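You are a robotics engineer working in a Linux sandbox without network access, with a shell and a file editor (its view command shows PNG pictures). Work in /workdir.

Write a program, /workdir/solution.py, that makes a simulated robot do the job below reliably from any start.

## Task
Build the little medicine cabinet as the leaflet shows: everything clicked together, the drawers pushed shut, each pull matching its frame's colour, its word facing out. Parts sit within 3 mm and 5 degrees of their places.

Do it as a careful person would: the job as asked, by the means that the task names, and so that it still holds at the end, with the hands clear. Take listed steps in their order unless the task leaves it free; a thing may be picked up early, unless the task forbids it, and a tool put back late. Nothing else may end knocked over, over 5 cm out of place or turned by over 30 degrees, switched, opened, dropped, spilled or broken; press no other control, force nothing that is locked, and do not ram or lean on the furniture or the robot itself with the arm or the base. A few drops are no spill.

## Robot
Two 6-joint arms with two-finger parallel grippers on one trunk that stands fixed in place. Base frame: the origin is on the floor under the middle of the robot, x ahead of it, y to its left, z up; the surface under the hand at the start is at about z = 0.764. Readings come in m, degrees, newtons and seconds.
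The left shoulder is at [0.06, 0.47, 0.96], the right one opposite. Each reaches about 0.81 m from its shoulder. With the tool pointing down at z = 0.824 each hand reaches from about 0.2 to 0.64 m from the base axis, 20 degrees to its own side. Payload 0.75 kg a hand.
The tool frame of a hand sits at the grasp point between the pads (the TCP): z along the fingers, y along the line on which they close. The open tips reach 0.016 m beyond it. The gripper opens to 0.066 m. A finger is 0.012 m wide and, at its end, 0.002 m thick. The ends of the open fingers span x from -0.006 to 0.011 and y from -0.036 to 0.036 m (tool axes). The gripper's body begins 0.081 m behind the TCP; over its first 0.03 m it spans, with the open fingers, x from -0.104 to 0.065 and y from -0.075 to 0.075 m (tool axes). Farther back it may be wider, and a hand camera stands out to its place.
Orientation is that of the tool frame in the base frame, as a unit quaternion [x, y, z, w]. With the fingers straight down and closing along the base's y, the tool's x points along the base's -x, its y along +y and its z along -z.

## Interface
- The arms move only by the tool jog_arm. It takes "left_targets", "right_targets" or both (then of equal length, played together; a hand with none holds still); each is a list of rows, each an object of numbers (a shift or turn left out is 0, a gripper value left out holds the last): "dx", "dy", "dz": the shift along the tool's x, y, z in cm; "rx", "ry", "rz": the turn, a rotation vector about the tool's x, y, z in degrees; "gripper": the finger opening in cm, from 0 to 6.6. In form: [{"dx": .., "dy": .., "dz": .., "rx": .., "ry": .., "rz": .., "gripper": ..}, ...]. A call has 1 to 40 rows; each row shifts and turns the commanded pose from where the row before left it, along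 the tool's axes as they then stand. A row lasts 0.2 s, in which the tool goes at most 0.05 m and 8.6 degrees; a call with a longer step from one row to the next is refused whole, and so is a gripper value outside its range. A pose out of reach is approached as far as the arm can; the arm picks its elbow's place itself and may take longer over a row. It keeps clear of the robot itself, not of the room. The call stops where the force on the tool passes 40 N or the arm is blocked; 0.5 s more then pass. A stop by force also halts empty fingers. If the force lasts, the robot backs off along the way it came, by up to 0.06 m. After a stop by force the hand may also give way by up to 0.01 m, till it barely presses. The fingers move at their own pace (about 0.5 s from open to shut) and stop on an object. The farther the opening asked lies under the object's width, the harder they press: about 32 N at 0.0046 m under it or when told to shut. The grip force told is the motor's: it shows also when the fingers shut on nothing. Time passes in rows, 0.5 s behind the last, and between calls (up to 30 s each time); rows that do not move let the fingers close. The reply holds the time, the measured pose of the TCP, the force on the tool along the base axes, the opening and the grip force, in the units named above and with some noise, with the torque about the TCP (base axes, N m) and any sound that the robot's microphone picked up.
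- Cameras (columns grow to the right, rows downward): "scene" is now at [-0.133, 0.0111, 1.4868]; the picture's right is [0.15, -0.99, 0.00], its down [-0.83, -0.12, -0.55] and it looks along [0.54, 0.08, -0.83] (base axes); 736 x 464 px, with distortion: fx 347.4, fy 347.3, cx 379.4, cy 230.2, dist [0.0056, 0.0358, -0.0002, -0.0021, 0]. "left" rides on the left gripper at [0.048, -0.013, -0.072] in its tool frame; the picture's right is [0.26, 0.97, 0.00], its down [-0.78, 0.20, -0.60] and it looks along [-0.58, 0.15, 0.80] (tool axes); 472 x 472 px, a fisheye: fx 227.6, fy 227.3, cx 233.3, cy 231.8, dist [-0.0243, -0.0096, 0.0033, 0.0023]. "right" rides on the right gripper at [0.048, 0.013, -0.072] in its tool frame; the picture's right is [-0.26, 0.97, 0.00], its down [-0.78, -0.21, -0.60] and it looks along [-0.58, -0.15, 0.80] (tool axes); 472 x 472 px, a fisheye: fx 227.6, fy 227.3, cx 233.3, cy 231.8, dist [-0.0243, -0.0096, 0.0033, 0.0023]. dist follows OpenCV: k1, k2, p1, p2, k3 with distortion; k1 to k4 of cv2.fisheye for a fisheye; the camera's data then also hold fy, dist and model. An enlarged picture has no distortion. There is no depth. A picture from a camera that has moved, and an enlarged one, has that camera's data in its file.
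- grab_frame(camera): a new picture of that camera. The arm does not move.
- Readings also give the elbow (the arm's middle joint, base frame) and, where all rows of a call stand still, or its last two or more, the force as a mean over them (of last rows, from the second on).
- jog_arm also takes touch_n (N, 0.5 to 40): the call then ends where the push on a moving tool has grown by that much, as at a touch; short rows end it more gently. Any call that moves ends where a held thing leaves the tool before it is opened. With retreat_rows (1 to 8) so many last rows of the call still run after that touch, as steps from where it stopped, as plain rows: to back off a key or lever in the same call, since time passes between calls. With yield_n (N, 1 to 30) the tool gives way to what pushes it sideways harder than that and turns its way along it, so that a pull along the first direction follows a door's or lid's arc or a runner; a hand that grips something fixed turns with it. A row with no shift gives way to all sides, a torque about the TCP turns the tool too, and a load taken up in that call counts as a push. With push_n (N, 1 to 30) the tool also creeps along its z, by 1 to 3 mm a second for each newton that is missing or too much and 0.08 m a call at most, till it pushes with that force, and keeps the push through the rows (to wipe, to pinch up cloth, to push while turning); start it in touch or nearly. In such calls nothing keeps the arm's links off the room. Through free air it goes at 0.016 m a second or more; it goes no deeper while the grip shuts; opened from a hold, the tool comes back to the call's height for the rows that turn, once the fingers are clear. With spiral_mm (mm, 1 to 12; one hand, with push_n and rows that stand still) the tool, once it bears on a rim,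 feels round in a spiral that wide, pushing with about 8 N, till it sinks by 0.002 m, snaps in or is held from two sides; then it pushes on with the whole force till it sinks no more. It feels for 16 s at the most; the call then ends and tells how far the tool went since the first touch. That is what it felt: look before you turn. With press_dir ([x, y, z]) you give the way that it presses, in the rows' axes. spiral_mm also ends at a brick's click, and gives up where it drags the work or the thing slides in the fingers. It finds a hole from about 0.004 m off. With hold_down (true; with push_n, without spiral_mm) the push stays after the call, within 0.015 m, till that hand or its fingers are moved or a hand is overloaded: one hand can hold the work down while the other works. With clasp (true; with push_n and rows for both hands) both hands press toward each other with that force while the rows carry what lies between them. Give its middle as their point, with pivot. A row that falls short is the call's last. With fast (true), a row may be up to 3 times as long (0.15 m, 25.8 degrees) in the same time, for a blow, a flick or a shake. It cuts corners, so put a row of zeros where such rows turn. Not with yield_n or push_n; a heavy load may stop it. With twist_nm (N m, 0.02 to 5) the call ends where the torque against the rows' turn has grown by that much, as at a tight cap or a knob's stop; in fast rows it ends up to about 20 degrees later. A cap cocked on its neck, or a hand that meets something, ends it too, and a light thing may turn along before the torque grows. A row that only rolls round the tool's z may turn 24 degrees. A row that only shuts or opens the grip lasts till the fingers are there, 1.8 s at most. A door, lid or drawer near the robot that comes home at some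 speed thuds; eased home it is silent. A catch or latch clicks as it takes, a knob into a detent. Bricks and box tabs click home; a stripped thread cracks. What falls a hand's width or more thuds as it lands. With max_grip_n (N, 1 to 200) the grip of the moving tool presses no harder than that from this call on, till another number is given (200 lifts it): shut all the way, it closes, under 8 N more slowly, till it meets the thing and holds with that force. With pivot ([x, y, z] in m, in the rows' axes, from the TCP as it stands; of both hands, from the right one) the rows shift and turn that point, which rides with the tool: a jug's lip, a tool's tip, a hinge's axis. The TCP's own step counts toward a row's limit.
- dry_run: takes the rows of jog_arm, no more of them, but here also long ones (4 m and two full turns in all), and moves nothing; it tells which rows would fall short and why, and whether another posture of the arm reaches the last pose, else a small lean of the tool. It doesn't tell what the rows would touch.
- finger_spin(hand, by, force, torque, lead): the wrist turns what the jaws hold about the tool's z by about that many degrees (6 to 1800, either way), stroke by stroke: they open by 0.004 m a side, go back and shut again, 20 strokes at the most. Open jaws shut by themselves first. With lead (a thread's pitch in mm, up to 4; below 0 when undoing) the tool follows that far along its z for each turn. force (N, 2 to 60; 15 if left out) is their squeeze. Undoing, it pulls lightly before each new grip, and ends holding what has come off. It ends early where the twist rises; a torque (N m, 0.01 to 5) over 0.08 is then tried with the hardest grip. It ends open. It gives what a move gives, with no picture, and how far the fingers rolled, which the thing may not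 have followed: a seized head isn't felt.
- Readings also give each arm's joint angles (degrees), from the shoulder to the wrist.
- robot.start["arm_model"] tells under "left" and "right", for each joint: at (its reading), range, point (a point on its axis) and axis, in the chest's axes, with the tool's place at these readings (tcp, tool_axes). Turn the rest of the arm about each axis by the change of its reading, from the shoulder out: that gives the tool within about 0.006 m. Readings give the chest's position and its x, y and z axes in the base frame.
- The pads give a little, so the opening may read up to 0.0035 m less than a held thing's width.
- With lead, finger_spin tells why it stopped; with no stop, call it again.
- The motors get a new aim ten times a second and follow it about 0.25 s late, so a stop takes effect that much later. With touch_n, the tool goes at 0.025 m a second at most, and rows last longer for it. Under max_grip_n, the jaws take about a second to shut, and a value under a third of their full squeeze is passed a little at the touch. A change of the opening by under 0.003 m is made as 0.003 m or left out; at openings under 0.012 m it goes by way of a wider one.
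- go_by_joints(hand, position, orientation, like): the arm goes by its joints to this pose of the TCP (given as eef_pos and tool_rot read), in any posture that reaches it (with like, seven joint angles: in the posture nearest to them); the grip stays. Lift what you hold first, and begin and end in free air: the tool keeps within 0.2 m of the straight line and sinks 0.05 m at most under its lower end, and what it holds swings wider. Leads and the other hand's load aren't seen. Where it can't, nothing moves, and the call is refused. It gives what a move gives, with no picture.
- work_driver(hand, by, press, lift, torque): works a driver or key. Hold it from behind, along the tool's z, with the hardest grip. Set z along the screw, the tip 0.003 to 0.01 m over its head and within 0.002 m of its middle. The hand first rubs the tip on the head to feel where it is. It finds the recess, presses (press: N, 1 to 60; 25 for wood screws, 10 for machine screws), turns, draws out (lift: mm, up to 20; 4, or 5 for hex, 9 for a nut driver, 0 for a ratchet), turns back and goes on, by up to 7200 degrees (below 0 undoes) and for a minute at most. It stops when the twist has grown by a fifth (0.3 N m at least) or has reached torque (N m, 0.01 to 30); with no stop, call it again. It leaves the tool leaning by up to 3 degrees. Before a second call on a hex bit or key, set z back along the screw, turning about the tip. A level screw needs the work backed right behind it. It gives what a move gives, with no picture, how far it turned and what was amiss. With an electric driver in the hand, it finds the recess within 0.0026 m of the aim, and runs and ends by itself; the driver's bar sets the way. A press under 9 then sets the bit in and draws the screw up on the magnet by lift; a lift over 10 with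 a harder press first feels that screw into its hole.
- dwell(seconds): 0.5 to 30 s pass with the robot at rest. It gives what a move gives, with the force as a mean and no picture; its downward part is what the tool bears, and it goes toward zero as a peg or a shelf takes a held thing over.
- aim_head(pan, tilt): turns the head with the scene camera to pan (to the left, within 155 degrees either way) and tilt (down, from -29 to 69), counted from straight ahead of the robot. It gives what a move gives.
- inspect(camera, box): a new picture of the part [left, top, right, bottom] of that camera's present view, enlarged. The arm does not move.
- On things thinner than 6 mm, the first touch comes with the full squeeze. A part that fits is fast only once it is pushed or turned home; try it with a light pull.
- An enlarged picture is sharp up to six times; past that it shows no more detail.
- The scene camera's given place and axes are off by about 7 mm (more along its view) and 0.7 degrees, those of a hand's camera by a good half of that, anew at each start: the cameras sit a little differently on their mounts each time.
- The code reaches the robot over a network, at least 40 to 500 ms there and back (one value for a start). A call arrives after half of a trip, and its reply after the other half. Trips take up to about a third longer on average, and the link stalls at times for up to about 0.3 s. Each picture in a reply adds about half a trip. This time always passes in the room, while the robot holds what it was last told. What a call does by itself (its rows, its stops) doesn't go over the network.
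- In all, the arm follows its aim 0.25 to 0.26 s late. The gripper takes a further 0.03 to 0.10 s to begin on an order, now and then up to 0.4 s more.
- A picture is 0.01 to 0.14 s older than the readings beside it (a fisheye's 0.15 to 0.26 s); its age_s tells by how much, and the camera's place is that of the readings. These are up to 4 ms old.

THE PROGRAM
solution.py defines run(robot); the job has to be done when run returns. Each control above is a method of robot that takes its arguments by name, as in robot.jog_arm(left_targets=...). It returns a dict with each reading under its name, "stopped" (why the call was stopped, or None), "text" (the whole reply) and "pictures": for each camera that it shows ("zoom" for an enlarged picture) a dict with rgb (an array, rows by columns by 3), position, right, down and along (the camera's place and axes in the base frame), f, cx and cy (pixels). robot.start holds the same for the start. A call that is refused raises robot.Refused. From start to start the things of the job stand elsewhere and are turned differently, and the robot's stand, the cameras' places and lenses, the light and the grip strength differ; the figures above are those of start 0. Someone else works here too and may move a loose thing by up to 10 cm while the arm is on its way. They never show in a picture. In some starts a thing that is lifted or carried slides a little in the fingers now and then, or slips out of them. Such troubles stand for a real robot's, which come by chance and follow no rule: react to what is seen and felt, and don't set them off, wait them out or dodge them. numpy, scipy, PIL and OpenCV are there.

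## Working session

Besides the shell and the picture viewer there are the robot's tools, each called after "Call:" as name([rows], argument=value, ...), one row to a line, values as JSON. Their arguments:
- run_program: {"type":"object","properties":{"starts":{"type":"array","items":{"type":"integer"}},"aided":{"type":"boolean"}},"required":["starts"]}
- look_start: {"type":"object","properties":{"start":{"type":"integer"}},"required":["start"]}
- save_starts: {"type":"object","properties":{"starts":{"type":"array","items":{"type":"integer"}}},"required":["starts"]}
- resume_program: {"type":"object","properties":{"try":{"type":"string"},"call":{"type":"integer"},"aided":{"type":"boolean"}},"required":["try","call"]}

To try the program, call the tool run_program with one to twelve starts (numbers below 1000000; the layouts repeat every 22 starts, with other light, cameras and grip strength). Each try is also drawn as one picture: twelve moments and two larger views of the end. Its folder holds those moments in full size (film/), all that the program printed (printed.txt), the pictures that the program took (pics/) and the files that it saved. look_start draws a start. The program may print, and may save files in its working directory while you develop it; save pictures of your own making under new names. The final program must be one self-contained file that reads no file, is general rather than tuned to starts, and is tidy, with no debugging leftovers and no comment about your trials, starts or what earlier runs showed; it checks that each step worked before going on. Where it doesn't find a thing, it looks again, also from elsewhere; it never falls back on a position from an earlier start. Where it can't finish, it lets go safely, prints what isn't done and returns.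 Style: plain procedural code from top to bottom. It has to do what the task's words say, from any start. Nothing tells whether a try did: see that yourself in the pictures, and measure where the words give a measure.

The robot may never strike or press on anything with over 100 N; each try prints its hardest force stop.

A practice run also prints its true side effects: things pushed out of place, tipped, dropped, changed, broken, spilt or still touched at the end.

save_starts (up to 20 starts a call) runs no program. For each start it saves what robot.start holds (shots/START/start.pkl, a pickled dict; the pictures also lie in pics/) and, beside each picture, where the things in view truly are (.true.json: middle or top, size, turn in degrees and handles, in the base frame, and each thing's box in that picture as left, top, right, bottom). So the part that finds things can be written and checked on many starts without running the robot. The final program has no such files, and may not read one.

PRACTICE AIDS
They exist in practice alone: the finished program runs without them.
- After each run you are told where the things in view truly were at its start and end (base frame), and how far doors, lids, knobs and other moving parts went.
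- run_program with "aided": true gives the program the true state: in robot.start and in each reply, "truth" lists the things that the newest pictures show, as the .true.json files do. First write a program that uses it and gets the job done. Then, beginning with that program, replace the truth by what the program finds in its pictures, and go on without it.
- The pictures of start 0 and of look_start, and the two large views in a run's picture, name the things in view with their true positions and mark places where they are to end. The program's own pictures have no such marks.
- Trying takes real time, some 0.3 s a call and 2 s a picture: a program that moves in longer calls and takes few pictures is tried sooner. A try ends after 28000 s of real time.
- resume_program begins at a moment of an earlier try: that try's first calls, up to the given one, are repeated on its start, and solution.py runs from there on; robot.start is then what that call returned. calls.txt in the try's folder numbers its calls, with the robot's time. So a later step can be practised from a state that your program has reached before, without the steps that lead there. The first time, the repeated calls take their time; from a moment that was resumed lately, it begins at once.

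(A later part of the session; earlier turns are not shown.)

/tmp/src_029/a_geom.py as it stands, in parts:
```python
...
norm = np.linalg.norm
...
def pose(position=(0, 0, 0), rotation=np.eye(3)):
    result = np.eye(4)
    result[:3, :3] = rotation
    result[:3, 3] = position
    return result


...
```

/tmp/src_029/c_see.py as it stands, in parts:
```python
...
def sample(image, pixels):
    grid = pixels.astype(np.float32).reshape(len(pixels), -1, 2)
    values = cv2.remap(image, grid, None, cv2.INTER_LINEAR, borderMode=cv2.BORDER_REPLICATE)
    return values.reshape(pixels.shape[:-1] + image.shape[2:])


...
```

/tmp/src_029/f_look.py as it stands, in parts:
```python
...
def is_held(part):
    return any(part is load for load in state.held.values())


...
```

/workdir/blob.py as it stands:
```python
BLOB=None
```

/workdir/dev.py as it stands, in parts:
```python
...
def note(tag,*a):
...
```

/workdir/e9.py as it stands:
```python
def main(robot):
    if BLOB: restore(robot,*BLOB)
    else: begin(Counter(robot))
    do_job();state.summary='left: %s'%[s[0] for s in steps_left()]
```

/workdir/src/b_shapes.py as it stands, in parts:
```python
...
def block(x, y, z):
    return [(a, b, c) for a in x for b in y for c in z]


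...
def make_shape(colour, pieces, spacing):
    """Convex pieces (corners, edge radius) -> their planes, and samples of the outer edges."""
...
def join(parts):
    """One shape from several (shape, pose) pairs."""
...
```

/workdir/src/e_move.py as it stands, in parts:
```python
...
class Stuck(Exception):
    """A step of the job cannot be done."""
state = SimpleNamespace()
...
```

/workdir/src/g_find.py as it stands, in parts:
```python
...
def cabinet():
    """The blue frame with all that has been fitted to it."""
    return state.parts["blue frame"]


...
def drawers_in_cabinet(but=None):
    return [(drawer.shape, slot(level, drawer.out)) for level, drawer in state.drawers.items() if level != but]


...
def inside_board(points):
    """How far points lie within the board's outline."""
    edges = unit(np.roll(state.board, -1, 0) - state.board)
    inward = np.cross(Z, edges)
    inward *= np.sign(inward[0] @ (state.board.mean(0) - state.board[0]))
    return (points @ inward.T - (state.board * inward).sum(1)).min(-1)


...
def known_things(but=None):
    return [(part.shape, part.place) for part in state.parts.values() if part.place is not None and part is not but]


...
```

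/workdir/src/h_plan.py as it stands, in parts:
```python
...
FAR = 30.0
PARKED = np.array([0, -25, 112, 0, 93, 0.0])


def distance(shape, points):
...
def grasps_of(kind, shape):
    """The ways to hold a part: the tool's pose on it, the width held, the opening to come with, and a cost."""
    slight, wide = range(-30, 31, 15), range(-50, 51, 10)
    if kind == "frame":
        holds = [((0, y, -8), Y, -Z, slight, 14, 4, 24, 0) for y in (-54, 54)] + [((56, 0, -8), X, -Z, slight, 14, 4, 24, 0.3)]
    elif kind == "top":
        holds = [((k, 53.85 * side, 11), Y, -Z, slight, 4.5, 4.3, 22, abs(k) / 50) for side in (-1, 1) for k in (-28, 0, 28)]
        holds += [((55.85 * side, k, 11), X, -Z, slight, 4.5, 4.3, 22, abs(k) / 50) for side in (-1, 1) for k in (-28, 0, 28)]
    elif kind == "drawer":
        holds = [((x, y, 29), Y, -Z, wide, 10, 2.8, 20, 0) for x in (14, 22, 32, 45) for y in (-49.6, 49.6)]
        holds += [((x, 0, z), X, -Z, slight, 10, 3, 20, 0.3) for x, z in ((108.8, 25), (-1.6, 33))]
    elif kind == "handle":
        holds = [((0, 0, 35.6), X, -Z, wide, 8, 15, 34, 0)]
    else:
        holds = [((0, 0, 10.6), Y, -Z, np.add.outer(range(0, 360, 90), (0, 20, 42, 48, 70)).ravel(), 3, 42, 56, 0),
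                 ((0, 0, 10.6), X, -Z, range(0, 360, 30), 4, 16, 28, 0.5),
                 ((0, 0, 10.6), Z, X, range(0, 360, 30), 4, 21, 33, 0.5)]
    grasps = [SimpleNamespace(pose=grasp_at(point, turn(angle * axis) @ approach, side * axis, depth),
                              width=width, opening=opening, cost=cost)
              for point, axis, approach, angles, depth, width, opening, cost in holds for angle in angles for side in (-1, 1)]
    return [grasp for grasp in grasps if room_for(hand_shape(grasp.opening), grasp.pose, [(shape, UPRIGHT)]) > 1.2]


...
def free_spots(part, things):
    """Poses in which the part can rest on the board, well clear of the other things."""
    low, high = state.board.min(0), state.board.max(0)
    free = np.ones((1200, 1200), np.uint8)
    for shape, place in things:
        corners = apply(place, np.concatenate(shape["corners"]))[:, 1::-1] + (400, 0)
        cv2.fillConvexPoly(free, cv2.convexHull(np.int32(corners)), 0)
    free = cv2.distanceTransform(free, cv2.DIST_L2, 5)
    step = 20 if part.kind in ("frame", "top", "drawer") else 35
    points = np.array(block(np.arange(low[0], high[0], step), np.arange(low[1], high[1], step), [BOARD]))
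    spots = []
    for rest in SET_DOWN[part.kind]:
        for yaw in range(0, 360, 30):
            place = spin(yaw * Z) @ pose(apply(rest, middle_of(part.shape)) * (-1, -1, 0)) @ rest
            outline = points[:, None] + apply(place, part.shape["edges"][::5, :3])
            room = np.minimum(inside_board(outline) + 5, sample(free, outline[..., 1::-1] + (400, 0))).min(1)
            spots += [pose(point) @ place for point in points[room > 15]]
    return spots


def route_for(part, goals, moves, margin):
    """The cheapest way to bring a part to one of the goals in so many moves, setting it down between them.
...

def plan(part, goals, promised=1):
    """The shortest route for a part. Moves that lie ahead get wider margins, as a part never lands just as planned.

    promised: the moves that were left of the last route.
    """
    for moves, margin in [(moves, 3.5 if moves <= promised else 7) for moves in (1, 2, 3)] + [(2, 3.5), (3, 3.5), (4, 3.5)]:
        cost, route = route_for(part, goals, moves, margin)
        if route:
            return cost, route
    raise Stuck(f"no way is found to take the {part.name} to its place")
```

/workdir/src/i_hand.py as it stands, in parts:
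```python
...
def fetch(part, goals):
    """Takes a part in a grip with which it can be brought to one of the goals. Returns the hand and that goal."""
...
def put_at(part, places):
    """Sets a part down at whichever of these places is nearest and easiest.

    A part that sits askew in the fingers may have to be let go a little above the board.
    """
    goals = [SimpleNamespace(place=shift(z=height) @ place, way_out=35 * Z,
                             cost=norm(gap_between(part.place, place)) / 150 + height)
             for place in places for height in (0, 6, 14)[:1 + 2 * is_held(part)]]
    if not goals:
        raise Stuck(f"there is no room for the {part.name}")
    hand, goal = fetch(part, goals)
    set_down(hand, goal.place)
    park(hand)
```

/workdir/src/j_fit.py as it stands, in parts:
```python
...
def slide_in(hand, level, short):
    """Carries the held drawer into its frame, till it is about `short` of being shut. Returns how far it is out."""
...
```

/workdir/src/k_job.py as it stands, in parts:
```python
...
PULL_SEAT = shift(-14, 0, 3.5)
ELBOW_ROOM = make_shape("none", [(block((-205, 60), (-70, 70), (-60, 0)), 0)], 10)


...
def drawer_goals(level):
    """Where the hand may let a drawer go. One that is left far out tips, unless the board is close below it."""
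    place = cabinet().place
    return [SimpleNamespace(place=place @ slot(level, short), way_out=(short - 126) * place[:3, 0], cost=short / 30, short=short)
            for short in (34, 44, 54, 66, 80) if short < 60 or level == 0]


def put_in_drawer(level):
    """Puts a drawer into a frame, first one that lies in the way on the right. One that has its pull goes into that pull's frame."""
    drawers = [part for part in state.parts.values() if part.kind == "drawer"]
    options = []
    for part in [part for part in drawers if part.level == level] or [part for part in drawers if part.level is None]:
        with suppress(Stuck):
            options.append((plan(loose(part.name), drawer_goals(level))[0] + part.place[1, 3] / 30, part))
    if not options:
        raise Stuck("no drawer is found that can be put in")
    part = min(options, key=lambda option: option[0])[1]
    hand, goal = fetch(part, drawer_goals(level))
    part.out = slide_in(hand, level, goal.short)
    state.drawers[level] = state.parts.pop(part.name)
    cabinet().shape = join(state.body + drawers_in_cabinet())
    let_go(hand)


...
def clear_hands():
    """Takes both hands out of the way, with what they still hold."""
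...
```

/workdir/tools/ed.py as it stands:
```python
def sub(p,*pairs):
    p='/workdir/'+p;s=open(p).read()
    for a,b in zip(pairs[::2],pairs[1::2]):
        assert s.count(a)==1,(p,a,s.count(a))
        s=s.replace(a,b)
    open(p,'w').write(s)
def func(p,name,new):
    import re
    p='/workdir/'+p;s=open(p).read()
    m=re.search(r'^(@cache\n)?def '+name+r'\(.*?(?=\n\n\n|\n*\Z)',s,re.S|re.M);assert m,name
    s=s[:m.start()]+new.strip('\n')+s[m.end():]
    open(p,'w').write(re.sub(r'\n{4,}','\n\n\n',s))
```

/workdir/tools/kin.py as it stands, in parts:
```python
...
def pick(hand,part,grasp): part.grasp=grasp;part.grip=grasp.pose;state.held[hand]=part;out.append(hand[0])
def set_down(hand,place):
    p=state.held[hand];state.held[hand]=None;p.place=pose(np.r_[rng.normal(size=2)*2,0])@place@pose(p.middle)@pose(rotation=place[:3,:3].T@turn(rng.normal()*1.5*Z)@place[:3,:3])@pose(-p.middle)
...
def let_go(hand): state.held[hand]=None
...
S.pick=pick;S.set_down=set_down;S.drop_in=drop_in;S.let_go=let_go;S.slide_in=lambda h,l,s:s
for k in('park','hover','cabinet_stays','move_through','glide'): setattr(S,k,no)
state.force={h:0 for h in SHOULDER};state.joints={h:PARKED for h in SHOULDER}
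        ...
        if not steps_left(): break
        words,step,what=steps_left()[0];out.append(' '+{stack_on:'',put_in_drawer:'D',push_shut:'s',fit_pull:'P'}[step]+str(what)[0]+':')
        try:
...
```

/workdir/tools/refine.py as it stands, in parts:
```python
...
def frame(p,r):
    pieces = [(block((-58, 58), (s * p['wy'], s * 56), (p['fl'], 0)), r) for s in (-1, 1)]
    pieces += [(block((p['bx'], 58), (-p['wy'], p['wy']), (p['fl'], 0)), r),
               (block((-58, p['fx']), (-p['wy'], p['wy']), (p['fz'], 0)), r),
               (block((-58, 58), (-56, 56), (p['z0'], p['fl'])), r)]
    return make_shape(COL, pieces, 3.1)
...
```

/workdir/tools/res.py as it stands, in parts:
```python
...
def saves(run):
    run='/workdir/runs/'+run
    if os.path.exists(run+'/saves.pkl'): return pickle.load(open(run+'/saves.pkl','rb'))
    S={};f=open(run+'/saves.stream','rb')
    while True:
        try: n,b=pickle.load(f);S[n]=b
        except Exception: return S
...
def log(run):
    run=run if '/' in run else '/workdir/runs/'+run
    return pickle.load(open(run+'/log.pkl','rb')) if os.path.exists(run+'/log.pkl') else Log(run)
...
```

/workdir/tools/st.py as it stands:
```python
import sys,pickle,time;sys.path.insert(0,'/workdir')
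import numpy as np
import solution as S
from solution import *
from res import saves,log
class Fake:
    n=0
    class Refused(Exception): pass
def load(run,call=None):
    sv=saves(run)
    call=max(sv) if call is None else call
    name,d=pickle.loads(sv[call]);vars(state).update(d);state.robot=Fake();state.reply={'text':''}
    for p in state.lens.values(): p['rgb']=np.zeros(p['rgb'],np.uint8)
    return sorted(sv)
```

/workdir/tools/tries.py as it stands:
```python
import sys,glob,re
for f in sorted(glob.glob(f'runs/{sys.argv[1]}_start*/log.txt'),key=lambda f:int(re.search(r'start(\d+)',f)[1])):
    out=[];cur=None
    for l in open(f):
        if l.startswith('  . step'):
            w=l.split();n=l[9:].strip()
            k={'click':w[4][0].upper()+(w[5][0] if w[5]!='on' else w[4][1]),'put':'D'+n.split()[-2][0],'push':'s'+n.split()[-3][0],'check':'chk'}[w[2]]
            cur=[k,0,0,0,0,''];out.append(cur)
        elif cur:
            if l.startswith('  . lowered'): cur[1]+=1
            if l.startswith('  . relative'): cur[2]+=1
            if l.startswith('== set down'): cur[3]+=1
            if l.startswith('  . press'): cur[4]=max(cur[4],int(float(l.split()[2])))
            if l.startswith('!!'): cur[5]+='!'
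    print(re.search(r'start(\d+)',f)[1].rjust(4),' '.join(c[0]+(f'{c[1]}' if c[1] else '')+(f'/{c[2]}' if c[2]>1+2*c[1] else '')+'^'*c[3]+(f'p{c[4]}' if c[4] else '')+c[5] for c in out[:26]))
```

```bash
cd /workdir && sed -i 's/(0, 20, 42, 48, 70)/(0, 20, 35, 42, 48, 55, 70)/' src/h_plan.py && ./mk.sh blob.py e9.py; export OMP_NUM_THREADS=1 OPENBLAS_NUM_THREADS=1; (timeout 560 python3 tools/kin.py "(4,8,10,0,1,2,3,5,6,7)" "(0,)" > /tmp/k1.txt 2>&1 &  timeout 560 python3 tools/kin.py "(14,15,9,11,12,13,16,17,18,19)" "(0,)" > /tmp/k2.txt 2>&1; wait); cat /tmp/k1.txt /tmp/k2.txt | cut -c1-200
```

```text
4 0   g:l y:l t:r h:rl D0:r P0:rrl D1:l P1:rrl D2:l P2:rll 61s
8 0   g:l y:l t:rr h:rl D0:l P0:rrl D1:l P1:rl D2:l P2:rl 52s
10 0   g:l y:l t: FAIL no way is found to take the top to its place 44s
0 0   g:l y:l t:l h:rl D0:l P0:ll D1:l P1:lrl D2:l P2:rll 79s
1 0   g:l y:l t:l h:rl D0:l P0:rrl D1:l P1:rl D2:l P2:rl 82s
2 0   g:l y:l t:l h:rl D0:l P0:rrl D1:l P1:rll D2:l P2:rll 91s
3 0   g:l y:l t:l h:rl D0:l P0:rl D1:l P1:rrl D2:l P2:rl 62s
5 0   g:l y:l t:l h:rl D0:l P0:rl D1:l P1:rl D2:l P2:rrl 58s
14 0   g:l y:l t:r h:rl D0:l P0:rl D1:l P1:rl D2:l P2:rl 44s
15 0   g:l y:l t:r h:rl D0:l P0:rrl D1:l P1:rrl D2:l P2:rl 62s
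9 0   g:l y:l t:l h:rl D0:l P0:rl D1:l P1:rrl D2:l P2:rl 65s
11 0   g:l y:l t:l h:rl D0:l P0:rl D1:l P1:rrl D2:l P2:rll 71s
12 0   g:l y:l t:l h:rl D0:l P0:rrl D1:l P1:rll D2:l P2:rl 83s
13 0   g:l y:l t:l h:rl D0:l P0:lrl D1:l P1:rrl D2:l P2:rl 91s
16 0   g:l y:l t:l h:rl D0:l P0:lrl D1:l P1:rl D2:l P2:rrl 91s
```

```bash
cd /workdir && cat > /tmp/e5.py <<'EOF'
import sys; sys.path.insert(0,'tools')
from ed import *
sub('src/h_plan.py','''            room = np.minimum(inside_board(outline) + 5, sample(free, outline[..., 1::-1] + (400, 0))).min(1)
            spots += [pose(point) @ place for point in points[room > 15]]
''','''            room = np.minimum(inside_board(outline) + 26, sample(free, outline[..., 1::-1] + (400, 0))).min(1)
            spots += [pose(point) @ place for point in points[(room > 12) & (inside_board(points) > 32)]]
''')
func('src/h_plan.py','plan','''def plan(part, goals, promised=1):
    """The shortest route for a part and its cost. Later moves get wider margins, as a part never lands just as planned.

    promised: the moves that were left of the last route.
    """
    for moves, margin in [(moves, 3.5 if moves <= promised else 7) for moves in (1, 2, 3)] + [(2, 3.5), (3, 3.5), (4, 3.5)]:
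        cost, route = route_for(part, goals, moves, margin)
        if route:
            break
    return cost, route
''')
func('src/i_hand.py','fetch','''def fetch(part, goals, may_clear=True):
    """Takes a part in a grip with which it can be brought to one of the goals. Returns the hand and that goal."""
    later = []
    for _ in range(6):
        route = plan(part, goals, max(len(later), 1))[1]
        if not route and may_clear and not is_held(part) and clear_way(part, goals):
            continue
        if not route:
            break
        (hand, grasp, place), *later = route
        if not is_held(part):
            pick(hand, part, grasp)
        if not later:
            return hand, place
        set_down(hand, place)
        note("save", "set down")
    raise Stuck(f"no way is found to take the {part.name} to its place")


def clear_way(part, goals):
    """Moves aside a loose part that leaves no route for this one. Returns whether there was such a part."""
    others = [other for other in state.parts.values() if other.place is not None and other is not part and other is not cabinet()]
    for other in sorted(others, key=lambda other: norm((other.place - part.place)[:3, 3]))[:5]:
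        place, other.place = other.place, None
        route = route_for(part, goals, 2 + (part.kind == "pull"), 5)[1]
        other.place = place
        if route:
            needed = [(part.shape, stop) for _, _, stop in route[:-1]] + [(ELBOW_ROOM, cabinet().place)]
            spots = free_spots(other, known_things(other) + needed)
            with suppress(Stuck):
                put_at(other, [spot for spot in spots if norm((spot - part.place)[:3, 3]) > norm((place - part.place)[:3, 3]) + 60])
                return True
            clear_hands()
    return False
''')
sub('src/i_hand.py','hand, goal = fetch(part, goals)\n','hand, goal = fetch(part, goals, False)\n')
sub('src/k_job.py','''ELBOW_ROOM = make_shape("none", [(block((-205, 60), (-70, 70), (-60, 0)), 0)], 10)
''','')
sub('src/h_plan.py','''PARKED = np.array([0, -25, 112, 0, 93, 0.0])
''','''PARKED = np.array([0, -25, 112, 0, 93, 0.0])
ELBOW_ROOM = make_shape("none", [(block((-205, 60), (-70, 70), (-60, 0)), 0)], 10)
''')
func('src/k_job.py','put_in_drawer','''def put_in_drawer(level):
    """Puts a drawer into a frame, rather one from the crowded right. One that has its pull goes into that pull's frame."""
    drawers = [part for part in state.parts.values() if part.kind == "drawer" and part.place is not None]
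    drawers = [part for part in drawers if part.level == level] or [part for part in drawers if part.level is None]
    if not drawers:
        raise Stuck("no drawer is found")
    part = min(drawers, key=lambda part: min(plan(part, drawer_goals(level))[0], 99) + part.place[1, 3] / 30)
    hand, goal = fetch(part, drawer_goals(level))
    part.out = slide_in(hand, level, goal.short)
    state.drawers[level] = state.parts.pop(part.name)
    cabinet().shape = join(state.body + drawers_in_cabinet())
    let_go(hand)
''')
EOF
python3 /tmp/e5.py && ./mk.sh blob.py e9.py && python3 tools/names.py | grep -v 'unused local'; sed -i "s/for k in('park',/for k in('clear_hands','park',/" tools/kin.py; export OMP_NUM_THREADS=1 OPENBLAS_NUM_THREADS=1; (nohup python3 tools/kin.py "(10,4,8,0,2,6)" "(0,1,2)" > /tmp/k1.txt 2>&1 &  nohup python3 tools/kin.py "(14,15,10,9,11,12)" "(3,4,5)" > /tmp/k2.txt 2>&1 & ) ; sleep 570; cat /tmp/k1.txt /tmp/k2.txt | cut -c1-200
```

```text
unused globals ['SAVES', 'run', 'tpose', 'tr']
10 0   g:l y:l t:rl h:rl D0:l P0:rl D1:l P1:rl D2:l P2:rl 49s
4 0   g:l y:l t:r h:rl D0:r P0:rrl D1:l P1:rrl D2:l P2:rll 59s
8 0   g:l y:l t:rl h:rl D0:l P0:rrl D1:l P1:rl D2:l P2:rl 46s
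0 0   g:l y:l t:l h:rl D0:l P0:ll D1:l P1:lrl D2:l P2:rll 91s
2 0   g:l y:l t:l h:rl D0:l P0:rrl D1:l P1:rll D2:l P2:rll 96s
6 0   g:l y:l t:l h:rl D0:l P0:rrl D1:l P1:rll D2:l P2:rrl 115s
10 1 green pull  g:l y:l t:r h:rl D0:l P0:rl D1:l P1:rl D2:l P2:rl 58s
14 3 blue pull  g:l y:l t:r h:rl D0:l P0:rl D1:l P1:rl D2:l P2:rl 49s
15 3 first drawer  g:l y:l t:l h:rl D0:l P0:rll D1:l P1:rll D2:l P2:rl 63s
10 3 handle  g:l y:l t:rl h:rl D0:l P0:rl D1:l P1:rl D2:l P2:rl 52s
9 3 yellow pull  g:l y:l t:l h:rl D0:l P0:ll D1:l P1:rrl D2:l P2:rl 73s
11 3 yellow pull  g:l y:l t:l h:rl D0:l P0:rl D1:l P1:rll D2:l P2:rl 70s
12 3 green pull  g:l y:l t:l h:rl D0:l P0:lrl D1:l P1:lrl D2:l P2:rl 82s
14 4 blue pull  g:l y:l t:r h:rl D0:l P0:rl D1:l P1:rl D2:l P2:rl 62s
15 4 green pull  g:l y:l t:r h:rl D0:l P0:rrl D1:l P1:rll D2:l P2:rl 73s
```

```bash
cd /workdir && pkill -f tools/kin.py; tail -qn +8 /tmp/k1.txt | cut -c1-150; tail -n +9 /tmp/k2.txt | cut -c1-150; python3 tools/res.py; ./mk.sh blob.py e9.py
```

```text
10 4 yellow frame  g:l y:l t:rl h:rl D0:l P0:rl D1:l P1:rl D2:l P2:rl 58s
```

Call:
run_program(starts=[23,26,27,30,32,34,35,36,28,25,31,37], aided=true)

```text
start 23: the program ran to its end; ended at 1354 s after 617 calls; force stops 0; side effects: none; picture: runs/030_start23/film.png
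truly, at the start (base frame, m): blue drawer frame middle [0.443, 0.213, 0.801], turned -90.0 degrees; small drawer middle [0.339, 0.508, 0.794], turned -90.0 degrees; small drawer middle [0.338, 0.363, 0.794], turned -90.0 degrees; small drawer middle [0.338, 0.063, 0.794], turned -90.0 degrees; green drawer frame middle [0.503, 0.363, 0.8], turned -90.0 degrees; yellow drawer frame middle [0.503, 0.508, 0.8], turned -90.0 degrees; cabinet top middle [0.503, 0.063, 0.783], turned -90.0 degrees; carrying handle middle [0.538, -0.077, 0.794], turned -90.0 degrees; blue drawer pull middle [0.373, -0.124, 0.781], turned 134.0 degrees; green drawer pull middle [0.373, -0.023, 0.781], turned -29.0 degrees; yellow drawer pull middle [0.278, -0.112, 0.781], turned 81.0 degrees; medicine cabinet kit board middle [0.413, 0.213, 0.768], turned -90.0 degrees
truly, at the end (base frame, m): blue drawer frame middle [0.447, 0.214, 0.801], turned -88.0 degrees; small drawer middle [0.433, 0.214, 0.904], turned -88.0 degrees; small drawer middle [0.433, 0.214, 0.853], turned -88.0 degrees; small drawer middle [0.433, 0.213, 0.803], turned -88.0 degrees; green drawer frame middle [0.447, 0.214, 0.852], turned -88.0 degrees; yellow drawer frame middle [0.447, 0.214, 0.902], turned -88.0 degrees; cabinet top middle [0.447, 0.214, 0.935], turned -88.0 degrees; carrying handle middle [0.447, 0.214, 0.954], turned -88.0 degrees; blue drawer pull middle [0.376, 0.212, 0.797], turned -87.0 degrees; green drawer pull middle [0.375, 0.212, 0.847], turned -87.0 degrees; yellow drawer pull middle [0.375, 0.212, 0.897], turned -87.0 degrees; yellow t-shirt middle [0.377, -0.427, 0.775], its own corners (two of the hem, then the upper outer ends) [[0.486, -0.4, 0.777], [0.485, -0.475, 0.772],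 [0.406, -0.494, 0.773], [0.406, -0.364, 0.775]], the middle of its top edge [0.488, -0.423, 0.773], 29% lying open; right tool box catch middle [0.638, -0.427, 0.896], turned to 0.0 degrees (shut 0.0, open 100.0); medicine cabinet kit board middle [0.413, 0.213, 0.768], turned -90.0 degrees
truly, parts that move: right tool box catch turns from 0 (shut) to 100 (open) degrees: 0 at the start, 0 to 0 on the way, 0 at the end
left: [] []

start 26: the program ran to its end; ended at 1808 s after 715 calls; force stops 0; side effects: none; picture: runs/030_start26/film.png
truly, at the start (base frame, m): blue drawer frame middle [0.445, 0.12, 0.801], turned -90.0 degrees; small drawer middle [0.34, 0.415, 0.794], turned -90.0 degrees; small drawer middle [0.34, 0.27, 0.794], turned -90.0 degrees; small drawer middle [0.302, -0.056, 0.794], turned -178.0 degrees; green drawer frame middle [0.505, 0.27, 0.8], turned -90.0 degrees; yellow drawer frame middle [0.505, 0.415, 0.8], turned -90.0 degrees; cabinet top middle [0.505, -0.03, 0.783], turned -90.0 degrees; carrying handle middle [0.54, -0.17, 0.794], turned -90.0 degrees; blue drawer pull middle [0.393, -0.079, 0.781], turned 136.0 degrees; green drawer pull middle [0.445, -0.128, 0.781], turned 76.0 degrees; yellow drawer pull middle [0.306, -0.183, 0.781], turned -108.0 degrees; medicine cabinet kit board middle [0.415, 0.12, 0.768], turned -90.0 degrees
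truly, at the end (base frame, m): blue drawer frame middle [0.46, 0.125, 0.801], turned -90.0 degrees; small drawer middle [0.446, 0.125, 0.904], turned -90.0 degrees; small drawer middle [0.446, 0.125, 0.853], turned -90.0 degrees; small drawer middle [0.446, 0.125, 0.803], turned -90.0 degrees; green drawer frame middle [0.46, 0.125, 0.852], turned -90.0 degrees; yellow drawer frame middle [0.46, 0.125, 0.902], turned -90.0 degrees; cabinet top middle [0.46, 0.125, 0.935], turned -90.0 degrees; carrying handle middle [0.46, 0.125, 0.954], turned -90.0 degrees; blue drawer pull middle [0.388, 0.125, 0.797], turned -89.0 degrees; green drawer pull middle [0.388, 0.125, 0.847], turned -89.0 degrees; yellow drawer pull middle [0.388, 0.125, 0.897], turned -90.0 degrees; yellow t-shirt middle [0.376, -0.528, 0.775], its own corners (two of the hem, then the upper outer ends) [[0.486, -0.5, 0.777], [0.485, -0.575, 0.772], [0.406, -0.594, 0.773], [0.406, -0.464, 0.775]], the middle of its top edge [0.488, -0.523, 0.773], 29% lying open; right tool box catch middle [0.638, -0.527, 0.896], turned to 0.0 degrees (shut 0.0, open 100.0)
truly, parts that move: right tool box catch turns from 0 (shut) to 100 (open) degrees: 0 at the start, 0 to 0 on the way, 0 at the end
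left: [] ['the second drawer is not where it was']

start 27: the program ran to its end; ended at 1693 s after 673 calls; force stops 0; side effects: none; picture: runs/030_start27/film.png
truly, at the start (base frame, m): blue drawer frame middle [0.445, 0.22, 0.801], turned -90.0 degrees; small drawer middle [0.341, 0.515, 0.794], turned -90.0 degrees; small drawer middle [0.34, 0.37, 0.794], turned -90.0 degrees; small drawer middle [0.291, 0.043, 0.794], turned 176.0 degrees; green drawer frame middle [0.505, 0.37, 0.8], turned -90.0 degrees; yellow drawer frame middle [0.505, 0.515, 0.8], turned -90.0 degrees; cabinet top middle [0.505, 0.07, 0.783], turned -90.0 degrees; carrying handle middle [0.54, -0.07, 0.794], turned -90.0 degrees; blue drawer pull middle [0.411, 0.062, 0.781], turned 1.0 degrees; green drawer pull middle [0.41, 0.02, 0.781], turned -4.0 degrees; yellow drawer pull middle [0.404, -0.071, 0.781], turned 116.0 degrees; medicine cabinet kit board middle [0.415, 0.22, 0.768], turned -90.0 degrees; medicine cabinet leaflet middle [0.706, 0.23, 0.897], turned -90.0 degrees
truly, at the end (base frame, m): blue drawer frame middle [0.452, 0.23, 0.801], turned -89.0 degrees; small drawer middle [0.437, 0.23, 0.904], turned -89.0 degrees; small drawer middle [0.437, 0.231, 0.853], turned -89.0 degrees; small drawer middle [0.437, 0.23, 0.803], turned -89.0 degrees; green drawer frame middle [0.452, 0.23, 0.852], turned -89.0 degrees; yellow drawer frame middle [0.452, 0.23, 0.902], turned -89.0 degrees; cabinet top middle [0.452, 0.23, 0.935], turned -90.0 degrees; carrying handle middle [0.452, 0.23, 0.954], turned -90.0 degrees; blue drawer pull middle [0.38, 0.23, 0.797], turned -88.0 degrees; green drawer pull middle [0.38, 0.23, 0.847], turned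 -89.0 degrees; yellow drawer pull middle [0.38, 0.23, 0.897], turned -89.0 degrees; yellow t-shirt middle [0.376, -0.428, 0.775], its own corners (two of the hem, then the upper outer ends) [[0.486, -0.4, 0.777], [0.485, -0.475, 0.772], [0.406, -0.494, 0.773], [0.406, -0.364, 0.775]], the middle of its top edge [0.488, -0.423, 0.773], 29% lying open; right tool box catch middle [0.638, -0.427, 0.896], turned to 0.0 degrees (shut 0.0, open 100.0); medicine cabinet kit board middle [0.415, 0.22, 0.768], turned -90.0 degrees
truly, parts that move: right tool box catch turns from 0 (shut) to 100 (open) degrees: 0 at the start, 0 to 0 on the way, 0 at the end
left: [] []

start 30: the program ran to its end; ended at 1690 s after 688 calls; force stops 0; side effects: none; picture: runs/030_start30/film.png
truly, at the start (base frame, m): blue drawer frame middle [0.445, 0.12, 0.801], turned -90.0 degrees; small drawer middle [0.34, 0.415, 0.794], turned -90.0 degrees; small drawer middle [0.34, 0.27, 0.794], turned -90.0 degrees; small drawer middle [0.34, -0.03, 0.794], turned -90.0 degrees; green drawer frame middle [0.505, 0.27, 0.8], turned -90.0 degrees; yellow drawer frame middle [0.505, 0.415, 0.8], turned -90.0 degrees; cabinet top middle [0.507, -0.039, 0.783], turned 14.0 degrees; carrying handle middle [0.54, -0.17, 0.794], turned -90.0 degrees; blue drawer pull middle [0.423, -0.205, 0.781], turned -15.0 degrees; green drawer pull middle [0.321, -0.137, 0.781], turned 134.0 degrees; yellow drawer pull middle [0.342, -0.193, 0.781], turned -166.0 degrees; medicine cabinet kit board middle [0.415, 0.12, 0.768], turned -90.0 degrees; medicine cabinet leaflet middle [0.705, 0.12, 0.897], turned -90.0 degrees
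truly, at the end (base frame, m): blue drawer frame middle [0.451, 0.13, 0.801], turned -79.0 degrees; small drawer middle [0.437, 0.128, 0.904], turned -79.0 degrees; small drawer middle [0.437, 0.127, 0.853], turned -79.0 degrees; small drawer middle [0.437, 0.127, 0.803], turned -79.0 degrees; green drawer frame middle [0.451, 0.13, 0.852], turned -79.0 degrees; yellow drawer frame middle [0.451, 0.13, 0.902], turned -79.0 degrees; cabinet top middle [0.451, 0.13, 0.935], turned 101.0 degrees; carrying handle middle [0.451, 0.13, 0.954], turned -80.0 degrees; blue drawer pull middle [0.38, 0.117, 0.797], turned -79.0 degrees; green drawer pull middle [0.38, 0.116, 0.847], turned -78.0 degrees; yellow drawer pull middle [0.38, 0.117, 0.897], turned -79.0 degrees; yellow t-shirt middle [0.376, -0.528, 0.775], its own corners (two of the hem, then the upper outer ends) [[0.486, -0.5, 0.777], [0.485, -0.575, 0.772], [0.406, -0.594, 0.773], [0.406, -0.464, 0.775]], the middle of its top edge [0.488, -0.523, 0.773], 29% lying open; right tool box catch middle [0.638, -0.527, 0.896], turned to 0.0 degrees (shut 0.0, open 100.0)
truly, parts that move: right tool box catch turns from 0 (shut) to 100 (open) degrees: 0 at the start, 0 to 0 on the way, 0 at the end
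left: [] []

start 32: the program ran to its end; ended at 1394 s after 670 calls; force stops 0; side effects: none; picture: runs/030_start32/film.png
truly, at the start (base frame, m): blue drawer frame middle [0.445, 0.12, 0.801], turned -90.0 degrees; small drawer middle [0.34, 0.415, 0.794], turned -90.0 degrees; small drawer middle [0.34, 0.27, 0.794], turned -90.0 degrees; small drawer middle [0.34, -0.03, 0.794], turned -90.0 degrees; green drawer frame middle [0.505, 0.27, 0.8], turned -90.0 degrees; yellow drawer frame middle [0.505, 0.415, 0.8], turned -90.0 degrees; cabinet top middle [0.505, -0.03, 0.783], turned -90.0 degrees; carrying handle middle [0.54, -0.17, 0.794], turned -90.0 degrees; blue drawer pull middle [0.345, -0.141, 0.781], turned -147.0 degrees; green drawer pull middle [0.471, -0.19, 0.781], turned -147.0 degrees; yellow drawer pull middle [0.304, -0.192, 0.781], turned -14.0 degrees; medicine cabinet kit board middle [0.415, 0.12, 0.768], turned -90.0 degrees
truly, at the end (base frame, m): blue drawer frame middle [0.444, 0.124, 0.801], turned -88.0 degrees; small drawer middle [0.429, 0.123, 0.904], turned -88.0 degrees; small drawer middle [0.429, 0.124, 0.853], turned -88.0 degrees; small drawer middle [0.429, 0.123, 0.803], turned -88.0 degrees; green drawer frame middle [0.444, 0.124, 0.852], turned -88.0 degrees; yellow drawer frame middle [0.444, 0.124, 0.902], turned -88.0 degrees; cabinet top middle [0.444, 0.124, 0.935], turned -88.0 degrees; carrying handle middle [0.444, 0.124, 0.954], turned -88.0 degrees; blue drawer pull middle [0.372, 0.121, 0.797], turned -87.0 degrees; green drawer pull middle [0.372, 0.122, 0.847], turned -88.0 degrees; yellow drawer pull middle [0.371, 0.12, 0.897], turned -88.0 degrees; yellow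 t-shirt middle [0.376, -0.528, 0.775], its own corners (two of the hem, then the upper outer ends) [[0.486, -0.5, 0.777], [0.485, -0.575, 0.772], [0.406, -0.594, 0.773], [0.406, -0.464, 0.775]], the middle of its top edge [0.488, -0.523, 0.773], 29% lying open; right tool box catch middle [0.638, -0.527, 0.896], turned to 0.0 degrees (shut 0.0, open 100.0)
truly, parts that move: right tool box catch turns from 0 (shut) to 100 (open) degrees: 0 at the start, 0 to 0 on the way, 0 at the end
left: [] []

start 34: the program ran to its end; ended at 1533 s after 696 calls; force stops 0; side effects: none; picture: runs/030_start34/film.png
truly, at the start (base frame, m): blue drawer frame middle [0.445, 0.22, 0.801], turned -90.0 degrees; small drawer middle [0.34, 0.515, 0.794], turned -90.0 degrees; small drawer middle [0.34, 0.37, 0.794], turned -90.0 degrees; small drawer middle [0.329, 0.038, 0.794], turned 176.0 degrees; green drawer frame middle [0.505, 0.37, 0.8], turned -90.0 degrees; yellow drawer frame middle [0.505, 0.515, 0.8], turned -90.0 degrees; cabinet top middle [0.505, 0.07, 0.783], turned -90.0 degrees; carrying handle middle [0.54, -0.07, 0.794], turned -90.0 degrees; blue drawer pull middle [0.428, -0.025, 0.781], turned -4.0 degrees; green drawer pull middle [0.421, -0.07, 0.781], turned 38.0 degrees; yellow drawer pull middle [0.31, -0.111, 0.781], turned -23.0 degrees; medicine cabinet kit board middle [0.415, 0.22, 0.768], turned -90.0 degrees; medicine cabinet leaflet middle [0.705, 0.22, 0.897], turned -90.0 degrees
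truly, at the end (base frame, m): blue drawer frame middle [0.465, 0.225, 0.801], turned -90.0 degrees; small drawer middle [0.451, 0.225, 0.904], turned -90.0 degrees; small drawer middle [0.451, 0.225, 0.853], turned -90.0 degrees; small drawer middle [0.451, 0.224, 0.803], turned -90.0 degrees; green drawer frame middle [0.465, 0.225, 0.852], turned -90.0 degrees; yellow drawer frame middle [0.465, 0.225, 0.902], turned -90.0 degrees; cabinet top middle [0.465, 0.225, 0.935], turned -90.0 degrees; carrying handle middle [0.465, 0.225, 0.954], turned -90.0 degrees; blue drawer pull middle [0.393, 0.224, 0.797], turned -90.0 degrees; green drawer pull middle [0.393, 0.225, 0.847], turned -89.0 degrees; yellow drawer pull middle [0.393, 0.225, 0.897], turned -89.0 degrees; yellow t-shirt middle [0.377, -0.427, 0.775], its own corners (two of the hem, then the upper outer ends) [[0.486, -0.4, 0.777], [0.485, -0.475, 0.772], [0.406, -0.494, 0.773], [0.406, -0.364, 0.775]], the middle of its top edge [0.488, -0.423, 0.773], 29% lying open; right tool box catch middle [0.638, -0.427, 0.896], turned to 0.0 degrees (shut 0.0, open 100.0); medicine cabinet kit board middle [0.415, 0.22, 0.768], turned -90.0 degrees
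truly, parts that move: right tool box catch turns from 0 (shut) to 100 (open) degrees: 0 at the start, 0 to 0 on the way, 0 at the end
left: [] []

start 35: the program ran to its end; ended at 1584 s after 694 calls; force stops 0; side effects: none; picture: runs/030_start35/film.png
truly, at the start (base frame, m): blue drawer frame middle [0.437, 0.217, 0.801], turned -90.0 degrees; small drawer middle [0.332, 0.512, 0.794], turned -90.0 degrees; small drawer middle [0.332, 0.367, 0.794], turned -90.0 degrees; small drawer middle [0.332, 0.067, 0.794], turned -90.0 degrees; green drawer frame middle [0.497, 0.367, 0.8], turned -90.0 degrees; yellow drawer frame middle [0.497, 0.512, 0.8], turned -90.0 degrees; cabinet top middle [0.497, 0.067, 0.783], turned -90.0 degrees; carrying handle middle [0.532, -0.073, 0.794], turned -90.0 degrees; blue drawer pull middle [0.267, -0.033, 0.781], turned -38.0 degrees; green drawer pull middle [0.413, -0.115, 0.781], turned 140.0 degrees; yellow drawer pull middle [0.349, -0.096, 0.781], turned 77.0 degrees; medicine cabinet kit board middle [0.407, 0.217, 0.768], turned -90.0 degrees; medicine cabinet leaflet middle [0.702, 0.208, 0.897], turned -88.0 degrees
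truly, at the end (base frame, m): blue drawer frame middle [0.441, 0.222, 0.801], turned -88.0 degrees; small drawer middle [0.426, 0.222, 0.904], turned -88.0 degrees; small drawer middle [0.426, 0.222, 0.853], turned -88.0 degrees; small drawer middle [0.426, 0.222, 0.803], turned -88.0 degrees; green drawer frame middle [0.441, 0.222, 0.852], turned -88.0 degrees; yellow drawer frame middle [0.441, 0.222, 0.902], turned -88.0 degrees; cabinet top middle [0.441, 0.222, 0.935], turned -87.0 degrees; carrying handle middle [0.441, 0.222, 0.954], turned -87.0 degrees; blue drawer pull middle [0.369, 0.22, 0.797], turned -87.0 degrees; green drawer pull middle [0.369, 0.22, 0.847], turned -86.0 degrees; yellow drawer pull middle [0.369, 0.22, 0.897], turned -87.0 degrees; yellow t-shirt middle [0.376, -0.428, 0.775], its own corners (two of the hem, then the upper outer ends) [[0.486, -0.4, 0.777], [0.485, -0.475, 0.772], [0.406, -0.494, 0.773], [0.406, -0.364, 0.775]], the middle of its top edge [0.488, -0.423, 0.773], 29% lying open; right tool box catch middle [0.638, -0.427, 0.896], turned to 0.0 degrees (shut 0.0, open 100.0); medicine cabinet kit board middle [0.407, 0.217, 0.768], turned -90.0 degrees
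truly, parts that move: right tool box catch turns from 0 (shut) to 100 (open) degrees: 0 at the start, 0 to 0 on the way, 0 at the end
left: [] ['the first drawer is not where it was']

start 36: the program ran to its end; ended at 1509 s after 713 calls; force stops 0; side effects: none; picture: runs/030_start36/film.png
truly, at the start (base frame, m): blue drawer frame middle [0.445, 0.12, 0.801], turned -90.0 degrees; small drawer middle [0.34, 0.415, 0.794], turned -90.0 degrees; small drawer middle [0.34, 0.27, 0.794], turned -90.0 degrees; small drawer middle [0.34, -0.03, 0.794], turned -90.0 degrees; green drawer frame middle [0.505, 0.27, 0.8], turned -90.0 degrees; yellow drawer frame middle [0.505, 0.415, 0.8], turned -90.0 degrees; cabinet top middle [0.505, -0.03, 0.783], turned -90.0 degrees; carrying handle middle [0.54, -0.17, 0.794], turned -90.0 degrees; blue drawer pull middle [0.267, -0.125, 0.781], turned 62.0 degrees; green drawer pull middle [0.491, -0.138, 0.781], turned -123.0 degrees; yellow drawer pull middle [0.503, -0.201, 0.781], turned -91.0 degrees; medicine cabinet kit board middle [0.415, 0.12, 0.768], turned -90.0 degrees
truly, at the end (base frame, m): blue drawer frame middle [0.458, 0.123, 0.801], turned -87.0 degrees; small drawer middle [0.443, 0.122, 0.904], turned -88.0 degrees; small drawer middle [0.443, 0.122, 0.853], turned -88.0 degrees; small drawer middle [0.443, 0.122, 0.803], turned -87.0 degrees; green drawer frame middle [0.458, 0.123, 0.852], turned -88.0 degrees; yellow drawer frame middle [0.458, 0.123, 0.902], turned -88.0 degrees; cabinet top middle [0.458, 0.123, 0.935], turned -88.0 degrees; carrying handle middle [0.458, 0.123, 0.954], turned 92.0 degrees; blue drawer pull middle [0.386, 0.119, 0.797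], turned -87.0 degrees; green drawer pull middle [0.386, 0.119, 0.847], turned -87.0 degrees; yellow drawer pull middle [0.386, 0.12, 0.897], turned -87.0 degrees; yellow t-shirt middle [0.376, -0.528, 0.775], its own corners (two of the hem, then the upper outer ends) [[0.486, -0.5, 0.777], [0.485, -0.575, 0.772], [0.406, -0.594, 0.773], [0.406, -0.464, 0.775]], the middle of its top edge [0.488, -0.523, 0.773], 29% lying open; right tool box catch middle [0.638, -0.527, 0.896], turned to 0.0 degrees (shut 0.0, open 100.0)
truly, parts that move: right tool box catch turns from 0 (shut) to 100 (open) degrees: 0 at the start, 0 to 0 on the way, 0 at the end
left: [] ['the cabinet is no longer where it was']

start 28: the program ran to its end; ended at 1621 s after 680 calls; force stops 0; side effects: none; picture: runs/030_start28/film.png
truly, at the start (base frame, m): blue drawer frame middle [0.439, 0.227, 0.801], turned -90.0 degrees; small drawer middle [0.335, 0.522, 0.794], turned -90.0 degrees; small drawer middle [0.334, 0.377, 0.794], turned -90.0 degrees; small drawer middle [0.282, 0.052, 0.794], turned -172.0 degrees; green drawer frame middle [0.499, 0.377, 0.8], turned -90.0 degrees; yellow drawer frame middle [0.499, 0.522, 0.8], turned -90.0 degrees; cabinet top middle [0.439, 0.079, 0.783], turned 177.0 degrees; carrying handle middle [0.533, -0.063, 0.794], turned -90.0 degrees; blue drawer pull middle [0.323, -0.132, 0.781], turned 25.0 degrees; green drawer pull middle [0.397, -0.074, 0.781], turned -153.0 degrees; yellow drawer pull middle [0.491, -0.08, 0.781], turned -61.0 degrees; medicine cabinet kit board middle [0.409, 0.227, 0.768], turned -90.0 degrees; medicine cabinet leaflet middle [0.701, 0.185, 0.897], turned -92.0 degrees
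truly, at the end (base frame, m): blue drawer frame middle [0.458, 0.229, 0.801], turned -91.0 degrees; small drawer middle [0.444, 0.229, 0.904], turned -91.0 degrees; small drawer middle [0.444, 0.229, 0.853], turned -91.0 degrees; small drawer middle [0.444, 0.229, 0.803], turned -91.0 degrees; green drawer frame middle [0.458, 0.229, 0.852], turned -91.0 degrees; yellow drawer frame middle [0.458, 0.229, 0.902], turned -91.0 degrees; cabinet top middle [0.458, 0.229, 0.935], turned -91.0 degrees; carrying handle middle [0.458, 0.229, 0.954], turned -91.0 degrees; blue drawer pull middle [0.386, 0.23, 0.797], turned -90.0 degrees; green drawer pull middle [0.386, 0.23, 0.847], turned -90.0 degrees; yellow drawer pull middle [0.386, 0.23, 0.897], turned -90.0 degrees; yellow t-shirt middle [0.376, -0.428, 0.775], its own corners (two of the hem, then the upper outer ends) [[0.486, -0.4, 0.777], [0.485, -0.475, 0.772], [0.406, -0.494, 0.773], [0.406, -0.364, 0.775]], the middle of its top edge [0.488, -0.423, 0.773], 29% lying open; right tool box catch middle [0.638, -0.427, 0.896], turned to 0.0 degrees (shut 0.0, open 100.0); medicine cabinet kit board middle [0.409, 0.227, 0.768], turned -90.0 degrees
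truly, parts that move: right tool box catch turns from 0 (shut) to 100 (open) degrees: 0 at the start, 0 to 0 on the way, 0 at the end
left: [] []

start 25: the program ran to its end; ended at 974 s after 443 calls; force stops 0; side effects: pd pull0 is still touched; picture: runs/030_start25/film.png
truly, at the start (base frame, m): blue drawer frame middle [0.445, 0.22, 0.801], turned -90.0 degrees; small drawer middle [0.34, 0.515, 0.794], turned -90.0 degrees; small drawer middle [0.34, 0.37, 0.794], turned -90.0 degrees; small drawer middle [0.34, 0.07, 0.794], turned -90.0 degrees; green drawer frame middle [0.505, 0.37, 0.8], turned -90.0 degrees; yellow drawer frame middle [0.505, 0.515, 0.8], turned -90.0 degrees; cabinet top middle [0.505, 0.07, 0.783], turned -90.0 degrees; carrying handle middle [0.54, -0.07, 0.794], turned -90.0 degrees; blue drawer pull middle [0.419, -0.043, 0.781], turned -48.0 degrees; green drawer pull middle [0.487, -0.108, 0.781], turned -54.0 degrees; yellow drawer pull middle [0.283, -0.094, 0.781], turned 108.0 degrees; medicine cabinet kit board middle [0.415, 0.22, 0.768], turned -90.0 degrees; medicine cabinet leaflet middle [0.703, 0.21, 0.897], turned -92.0 degrees
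truly, at the end (base frame, m): blue drawer frame middle [0.261, 0.472, 0.8], turned 1.0 degrees; small drawer middle [0.395, 0.536, 0.794], turned -110.0 degrees; small drawer middle [0.36, 0.358, 0.794], turned -102.0 degrees; small drawer middle [0.262, 0.451, 0.803], turned 1.0 degrees; green drawer frame middle [0.26, 0.472, 0.851], turned 1.0 degrees; yellow drawer frame middle [0.259, 0.472, 0.901], turned 0.0 degrees; cabinet top middle [0.259, 0.472, 0.934], turned 1.0 degrees; carrying handle middle [0.258, 0.472, 0.953], turned 0.0 degrees; blue drawer pull middle [0.284, 0.471, 1.065], turned -92.0 degrees; green drawer pull middle [0.487, -0.108, 0.781], turned -54.0 degrees; yellow drawer pull middle [0.283, -0.094, 0.781], turned 108.0 degrees; yellow t-shirt middle [0.377, -0.427, 0.775], its own corners (two of the hem, then the upper outer ends) [[0.486, -0.4, 0.777], [0.485, -0.475, 0.772], [0.406, -0.494, 0.773], [0.406, -0.364, 0.775]], the middle of its top edge [0.488, -0.423, 0.773], 29% lying open; right tool box catch middle [0.638, -0.427, 0.896], turned to 0.0 degrees (shut 0.0, open 100.0); medicine cabinet kit board middle [0.415, 0.22, 0.768], turned -90.0 degrees
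truly, parts that move: right tool box catch turns from 0 (shut) to 100 (open) degrees: 0 at the start, 0 to 0 on the way, 0 at the end
 line 1893, in do_job | line 1936, in note | RuntimeError: troubles |  ['the blue pull is not where it was', 'the place for the blue pull is not seen', 'the blue frame is not found']

start 31: the program ran to its end; ended at 679 s after 300 calls; force stops 0; side effects: none; picture: runs/030_start31/film.png
truly, at the start (base frame, m): blue drawer frame middle [0.445, 0.22, 0.801], turned -90.0 degrees; small drawer middle [0.34, 0.515, 0.794], turned -90.0 degrees; small drawer middle [0.34, 0.37, 0.794], turned -90.0 degrees; small drawer middle [0.324, 0.057, 0.794], turned -20.0 degrees; green drawer frame middle [0.505, 0.37, 0.8], turned -90.0 degrees; yellow drawer frame middle [0.505, 0.515, 0.8], turned -90.0 degrees; cabinet top middle [0.505, 0.07, 0.783], turned -90.0 degrees; carrying handle middle [0.54, -0.07, 0.794], turned -90.0 degrees; blue drawer pull middle [0.369, -0.066, 0.781], turned -90.0 degrees; green drawer pull middle [0.42, -0.126, 0.781], turned 49.0 degrees; yellow drawer pull middle [0.309, -0.131, 0.781], turned -164.0 degrees; medicine cabinet kit board middle [0.415, 0.22, 0.768], turned -90.0 degrees; medicine cabinet leaflet middle [0.703, 0.246, 0.897], turned -89.0 degrees
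truly, at the end (base frame, m): blue drawer frame middle [0.446, 0.219, 0.801], turned -89.0 degrees; small drawer middle [0.34, 0.515, 0.794], turned -90.0 degrees; small drawer middle [0.34, 0.37, 0.794], turned -90.0 degrees; small drawer middle [0.432, 0.219, 0.803], turned -89.0 degrees; green drawer frame middle [0.446, 0.219, 0.852], turned -89.0 degrees; yellow drawer frame middle [0.446, 0.219, 0.902], turned -89.0 degrees; cabinet top middle [0.446, 0.219, 0.935], turned -89.0 degrees; carrying handle middle [0.446, 0.219, 0.954], turned -89.0 degrees; blue drawer pull middle [0.383, -0.055, 0.783], turned -119.0 degrees; green drawer pull middle [0.42, -0.126, 0.781], turned 49.0 degrees; yellow drawer pull middle [0.309, -0.131, 0.781], turned -164.0 degrees; medicine cabinet kit board middle [0.415, 0.22, 0.768], turned -90.0 degrees; yellow t-shirt middle [0.377, -0.427, 0.775], its own corners (two of the hem, then the upper outer ends) [[0.486, -0.4, 0.777], [0.485, -0.475, 0.772], [0.406, -0.494, 0.773], [0.406, -0.364, 0.775]], the middle of its top edge [0.488, -0.423, 0.773], 29% lying open; rubber mallet middle [0.66, -0.25, 0.793], turned 6.0 degrees; medicine cabinet leaflet middle [0.703, 0.246, 0.897], turned -89.0 degrees; right tool box catch middle [0.638, -0.427, 0.896], turned to 0.0 degrees (shut 0.0, open 100.0)
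truly, parts that move: right tool box catch turns from 0 (shut) to 100 (open) degrees: 0 at the start, 0 to 0 on the way, 0 at the end
 line 1893, in do_job | line 1936, in note | RuntimeError: troubles |  ['the right arm finds no clear way']

start 37: the program ran to its end; ended at 1534 s after 703 calls; force stops 0; side effects: none; picture: runs/030_start37/film.png
truly, at the start (base frame, m): blue drawer frame middle [0.445, 0.12, 0.801], turned -90.0 degrees; small drawer middle [0.34, 0.415, 0.794], turned -90.0 degrees; small drawer middle [0.34, 0.27, 0.794], turned -90.0 degrees; small drawer middle [0.34, -0.03, 0.794], turned -90.0 degrees; green drawer frame middle [0.505, 0.27, 0.8], turned -90.0 degrees; yellow drawer frame middle [0.505, 0.415, 0.8], turned -90.0 degrees; cabinet top middle [0.504, -0.053, 0.783], turned -86.0 degrees; carrying handle middle [0.54, -0.17, 0.794], turned -90.0 degrees; blue drawer pull middle [0.395, -0.138, 0.781], turned 119.0 degrees; green drawer pull middle [0.49, -0.168, 0.781], turned 23.0 degrees; yellow drawer pull middle [0.371, -0.224, 0.781], turned 140.0 degrees; medicine cabinet kit board middle [0.415, 0.12, 0.768], turned -90.0 degrees
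truly, at the end (base frame, m): blue drawer frame middle [0.448, 0.124, 0.801], turned -87.0 degrees; small drawer middle [0.434, 0.123, 0.904], turned -87.0 degrees; small drawer middle [0.434, 0.123, 0.853], turned -87.0 degrees; small drawer middle [0.434, 0.123, 0.803], turned -87.0 degrees; green drawer frame middle [0.448, 0.124, 0.852], turned -87.0 degrees; yellow drawer frame middle [0.448, 0.124, 0.902], turned -87.0 degrees; cabinet top middle [0.448, 0.124, 0.935], turned -87.0 degrees; carrying handle middle [0.448, 0.124, 0.954], turned -87.0 degrees; blue drawer pull middle [0.376, 0.121, 0.797], turned -87.0 degrees; green drawer pull middle [0.376, 0.12, 0.847], turned -86.0 degrees; yellow drawer pull middle [0.376, 0.121, 0.897], turned -86.0 degrees; yellow t-shirt middle [0.376, -0.528, 0.775], its own corners (two of the hem, then the upper outer ends) [[0.486, -0.5, 0.777], [0.485, -0.575, 0.772], [0.406, -0.594, 0.773], [0.406, -0.464, 0.775]], the middle of its top edge [0.488, -0.523, 0.773], 29% lying open; right tool box catch middle [0.638, -0.527, 0.896], turned to 0.0 degrees (shut 0.0, open 100.0)
truly, parts that move: right tool box catch turns from 0 (shut) to 100 (open) degrees: 0 at the start, 0 to 0 on the way, 0 at the end
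left: [] []
```

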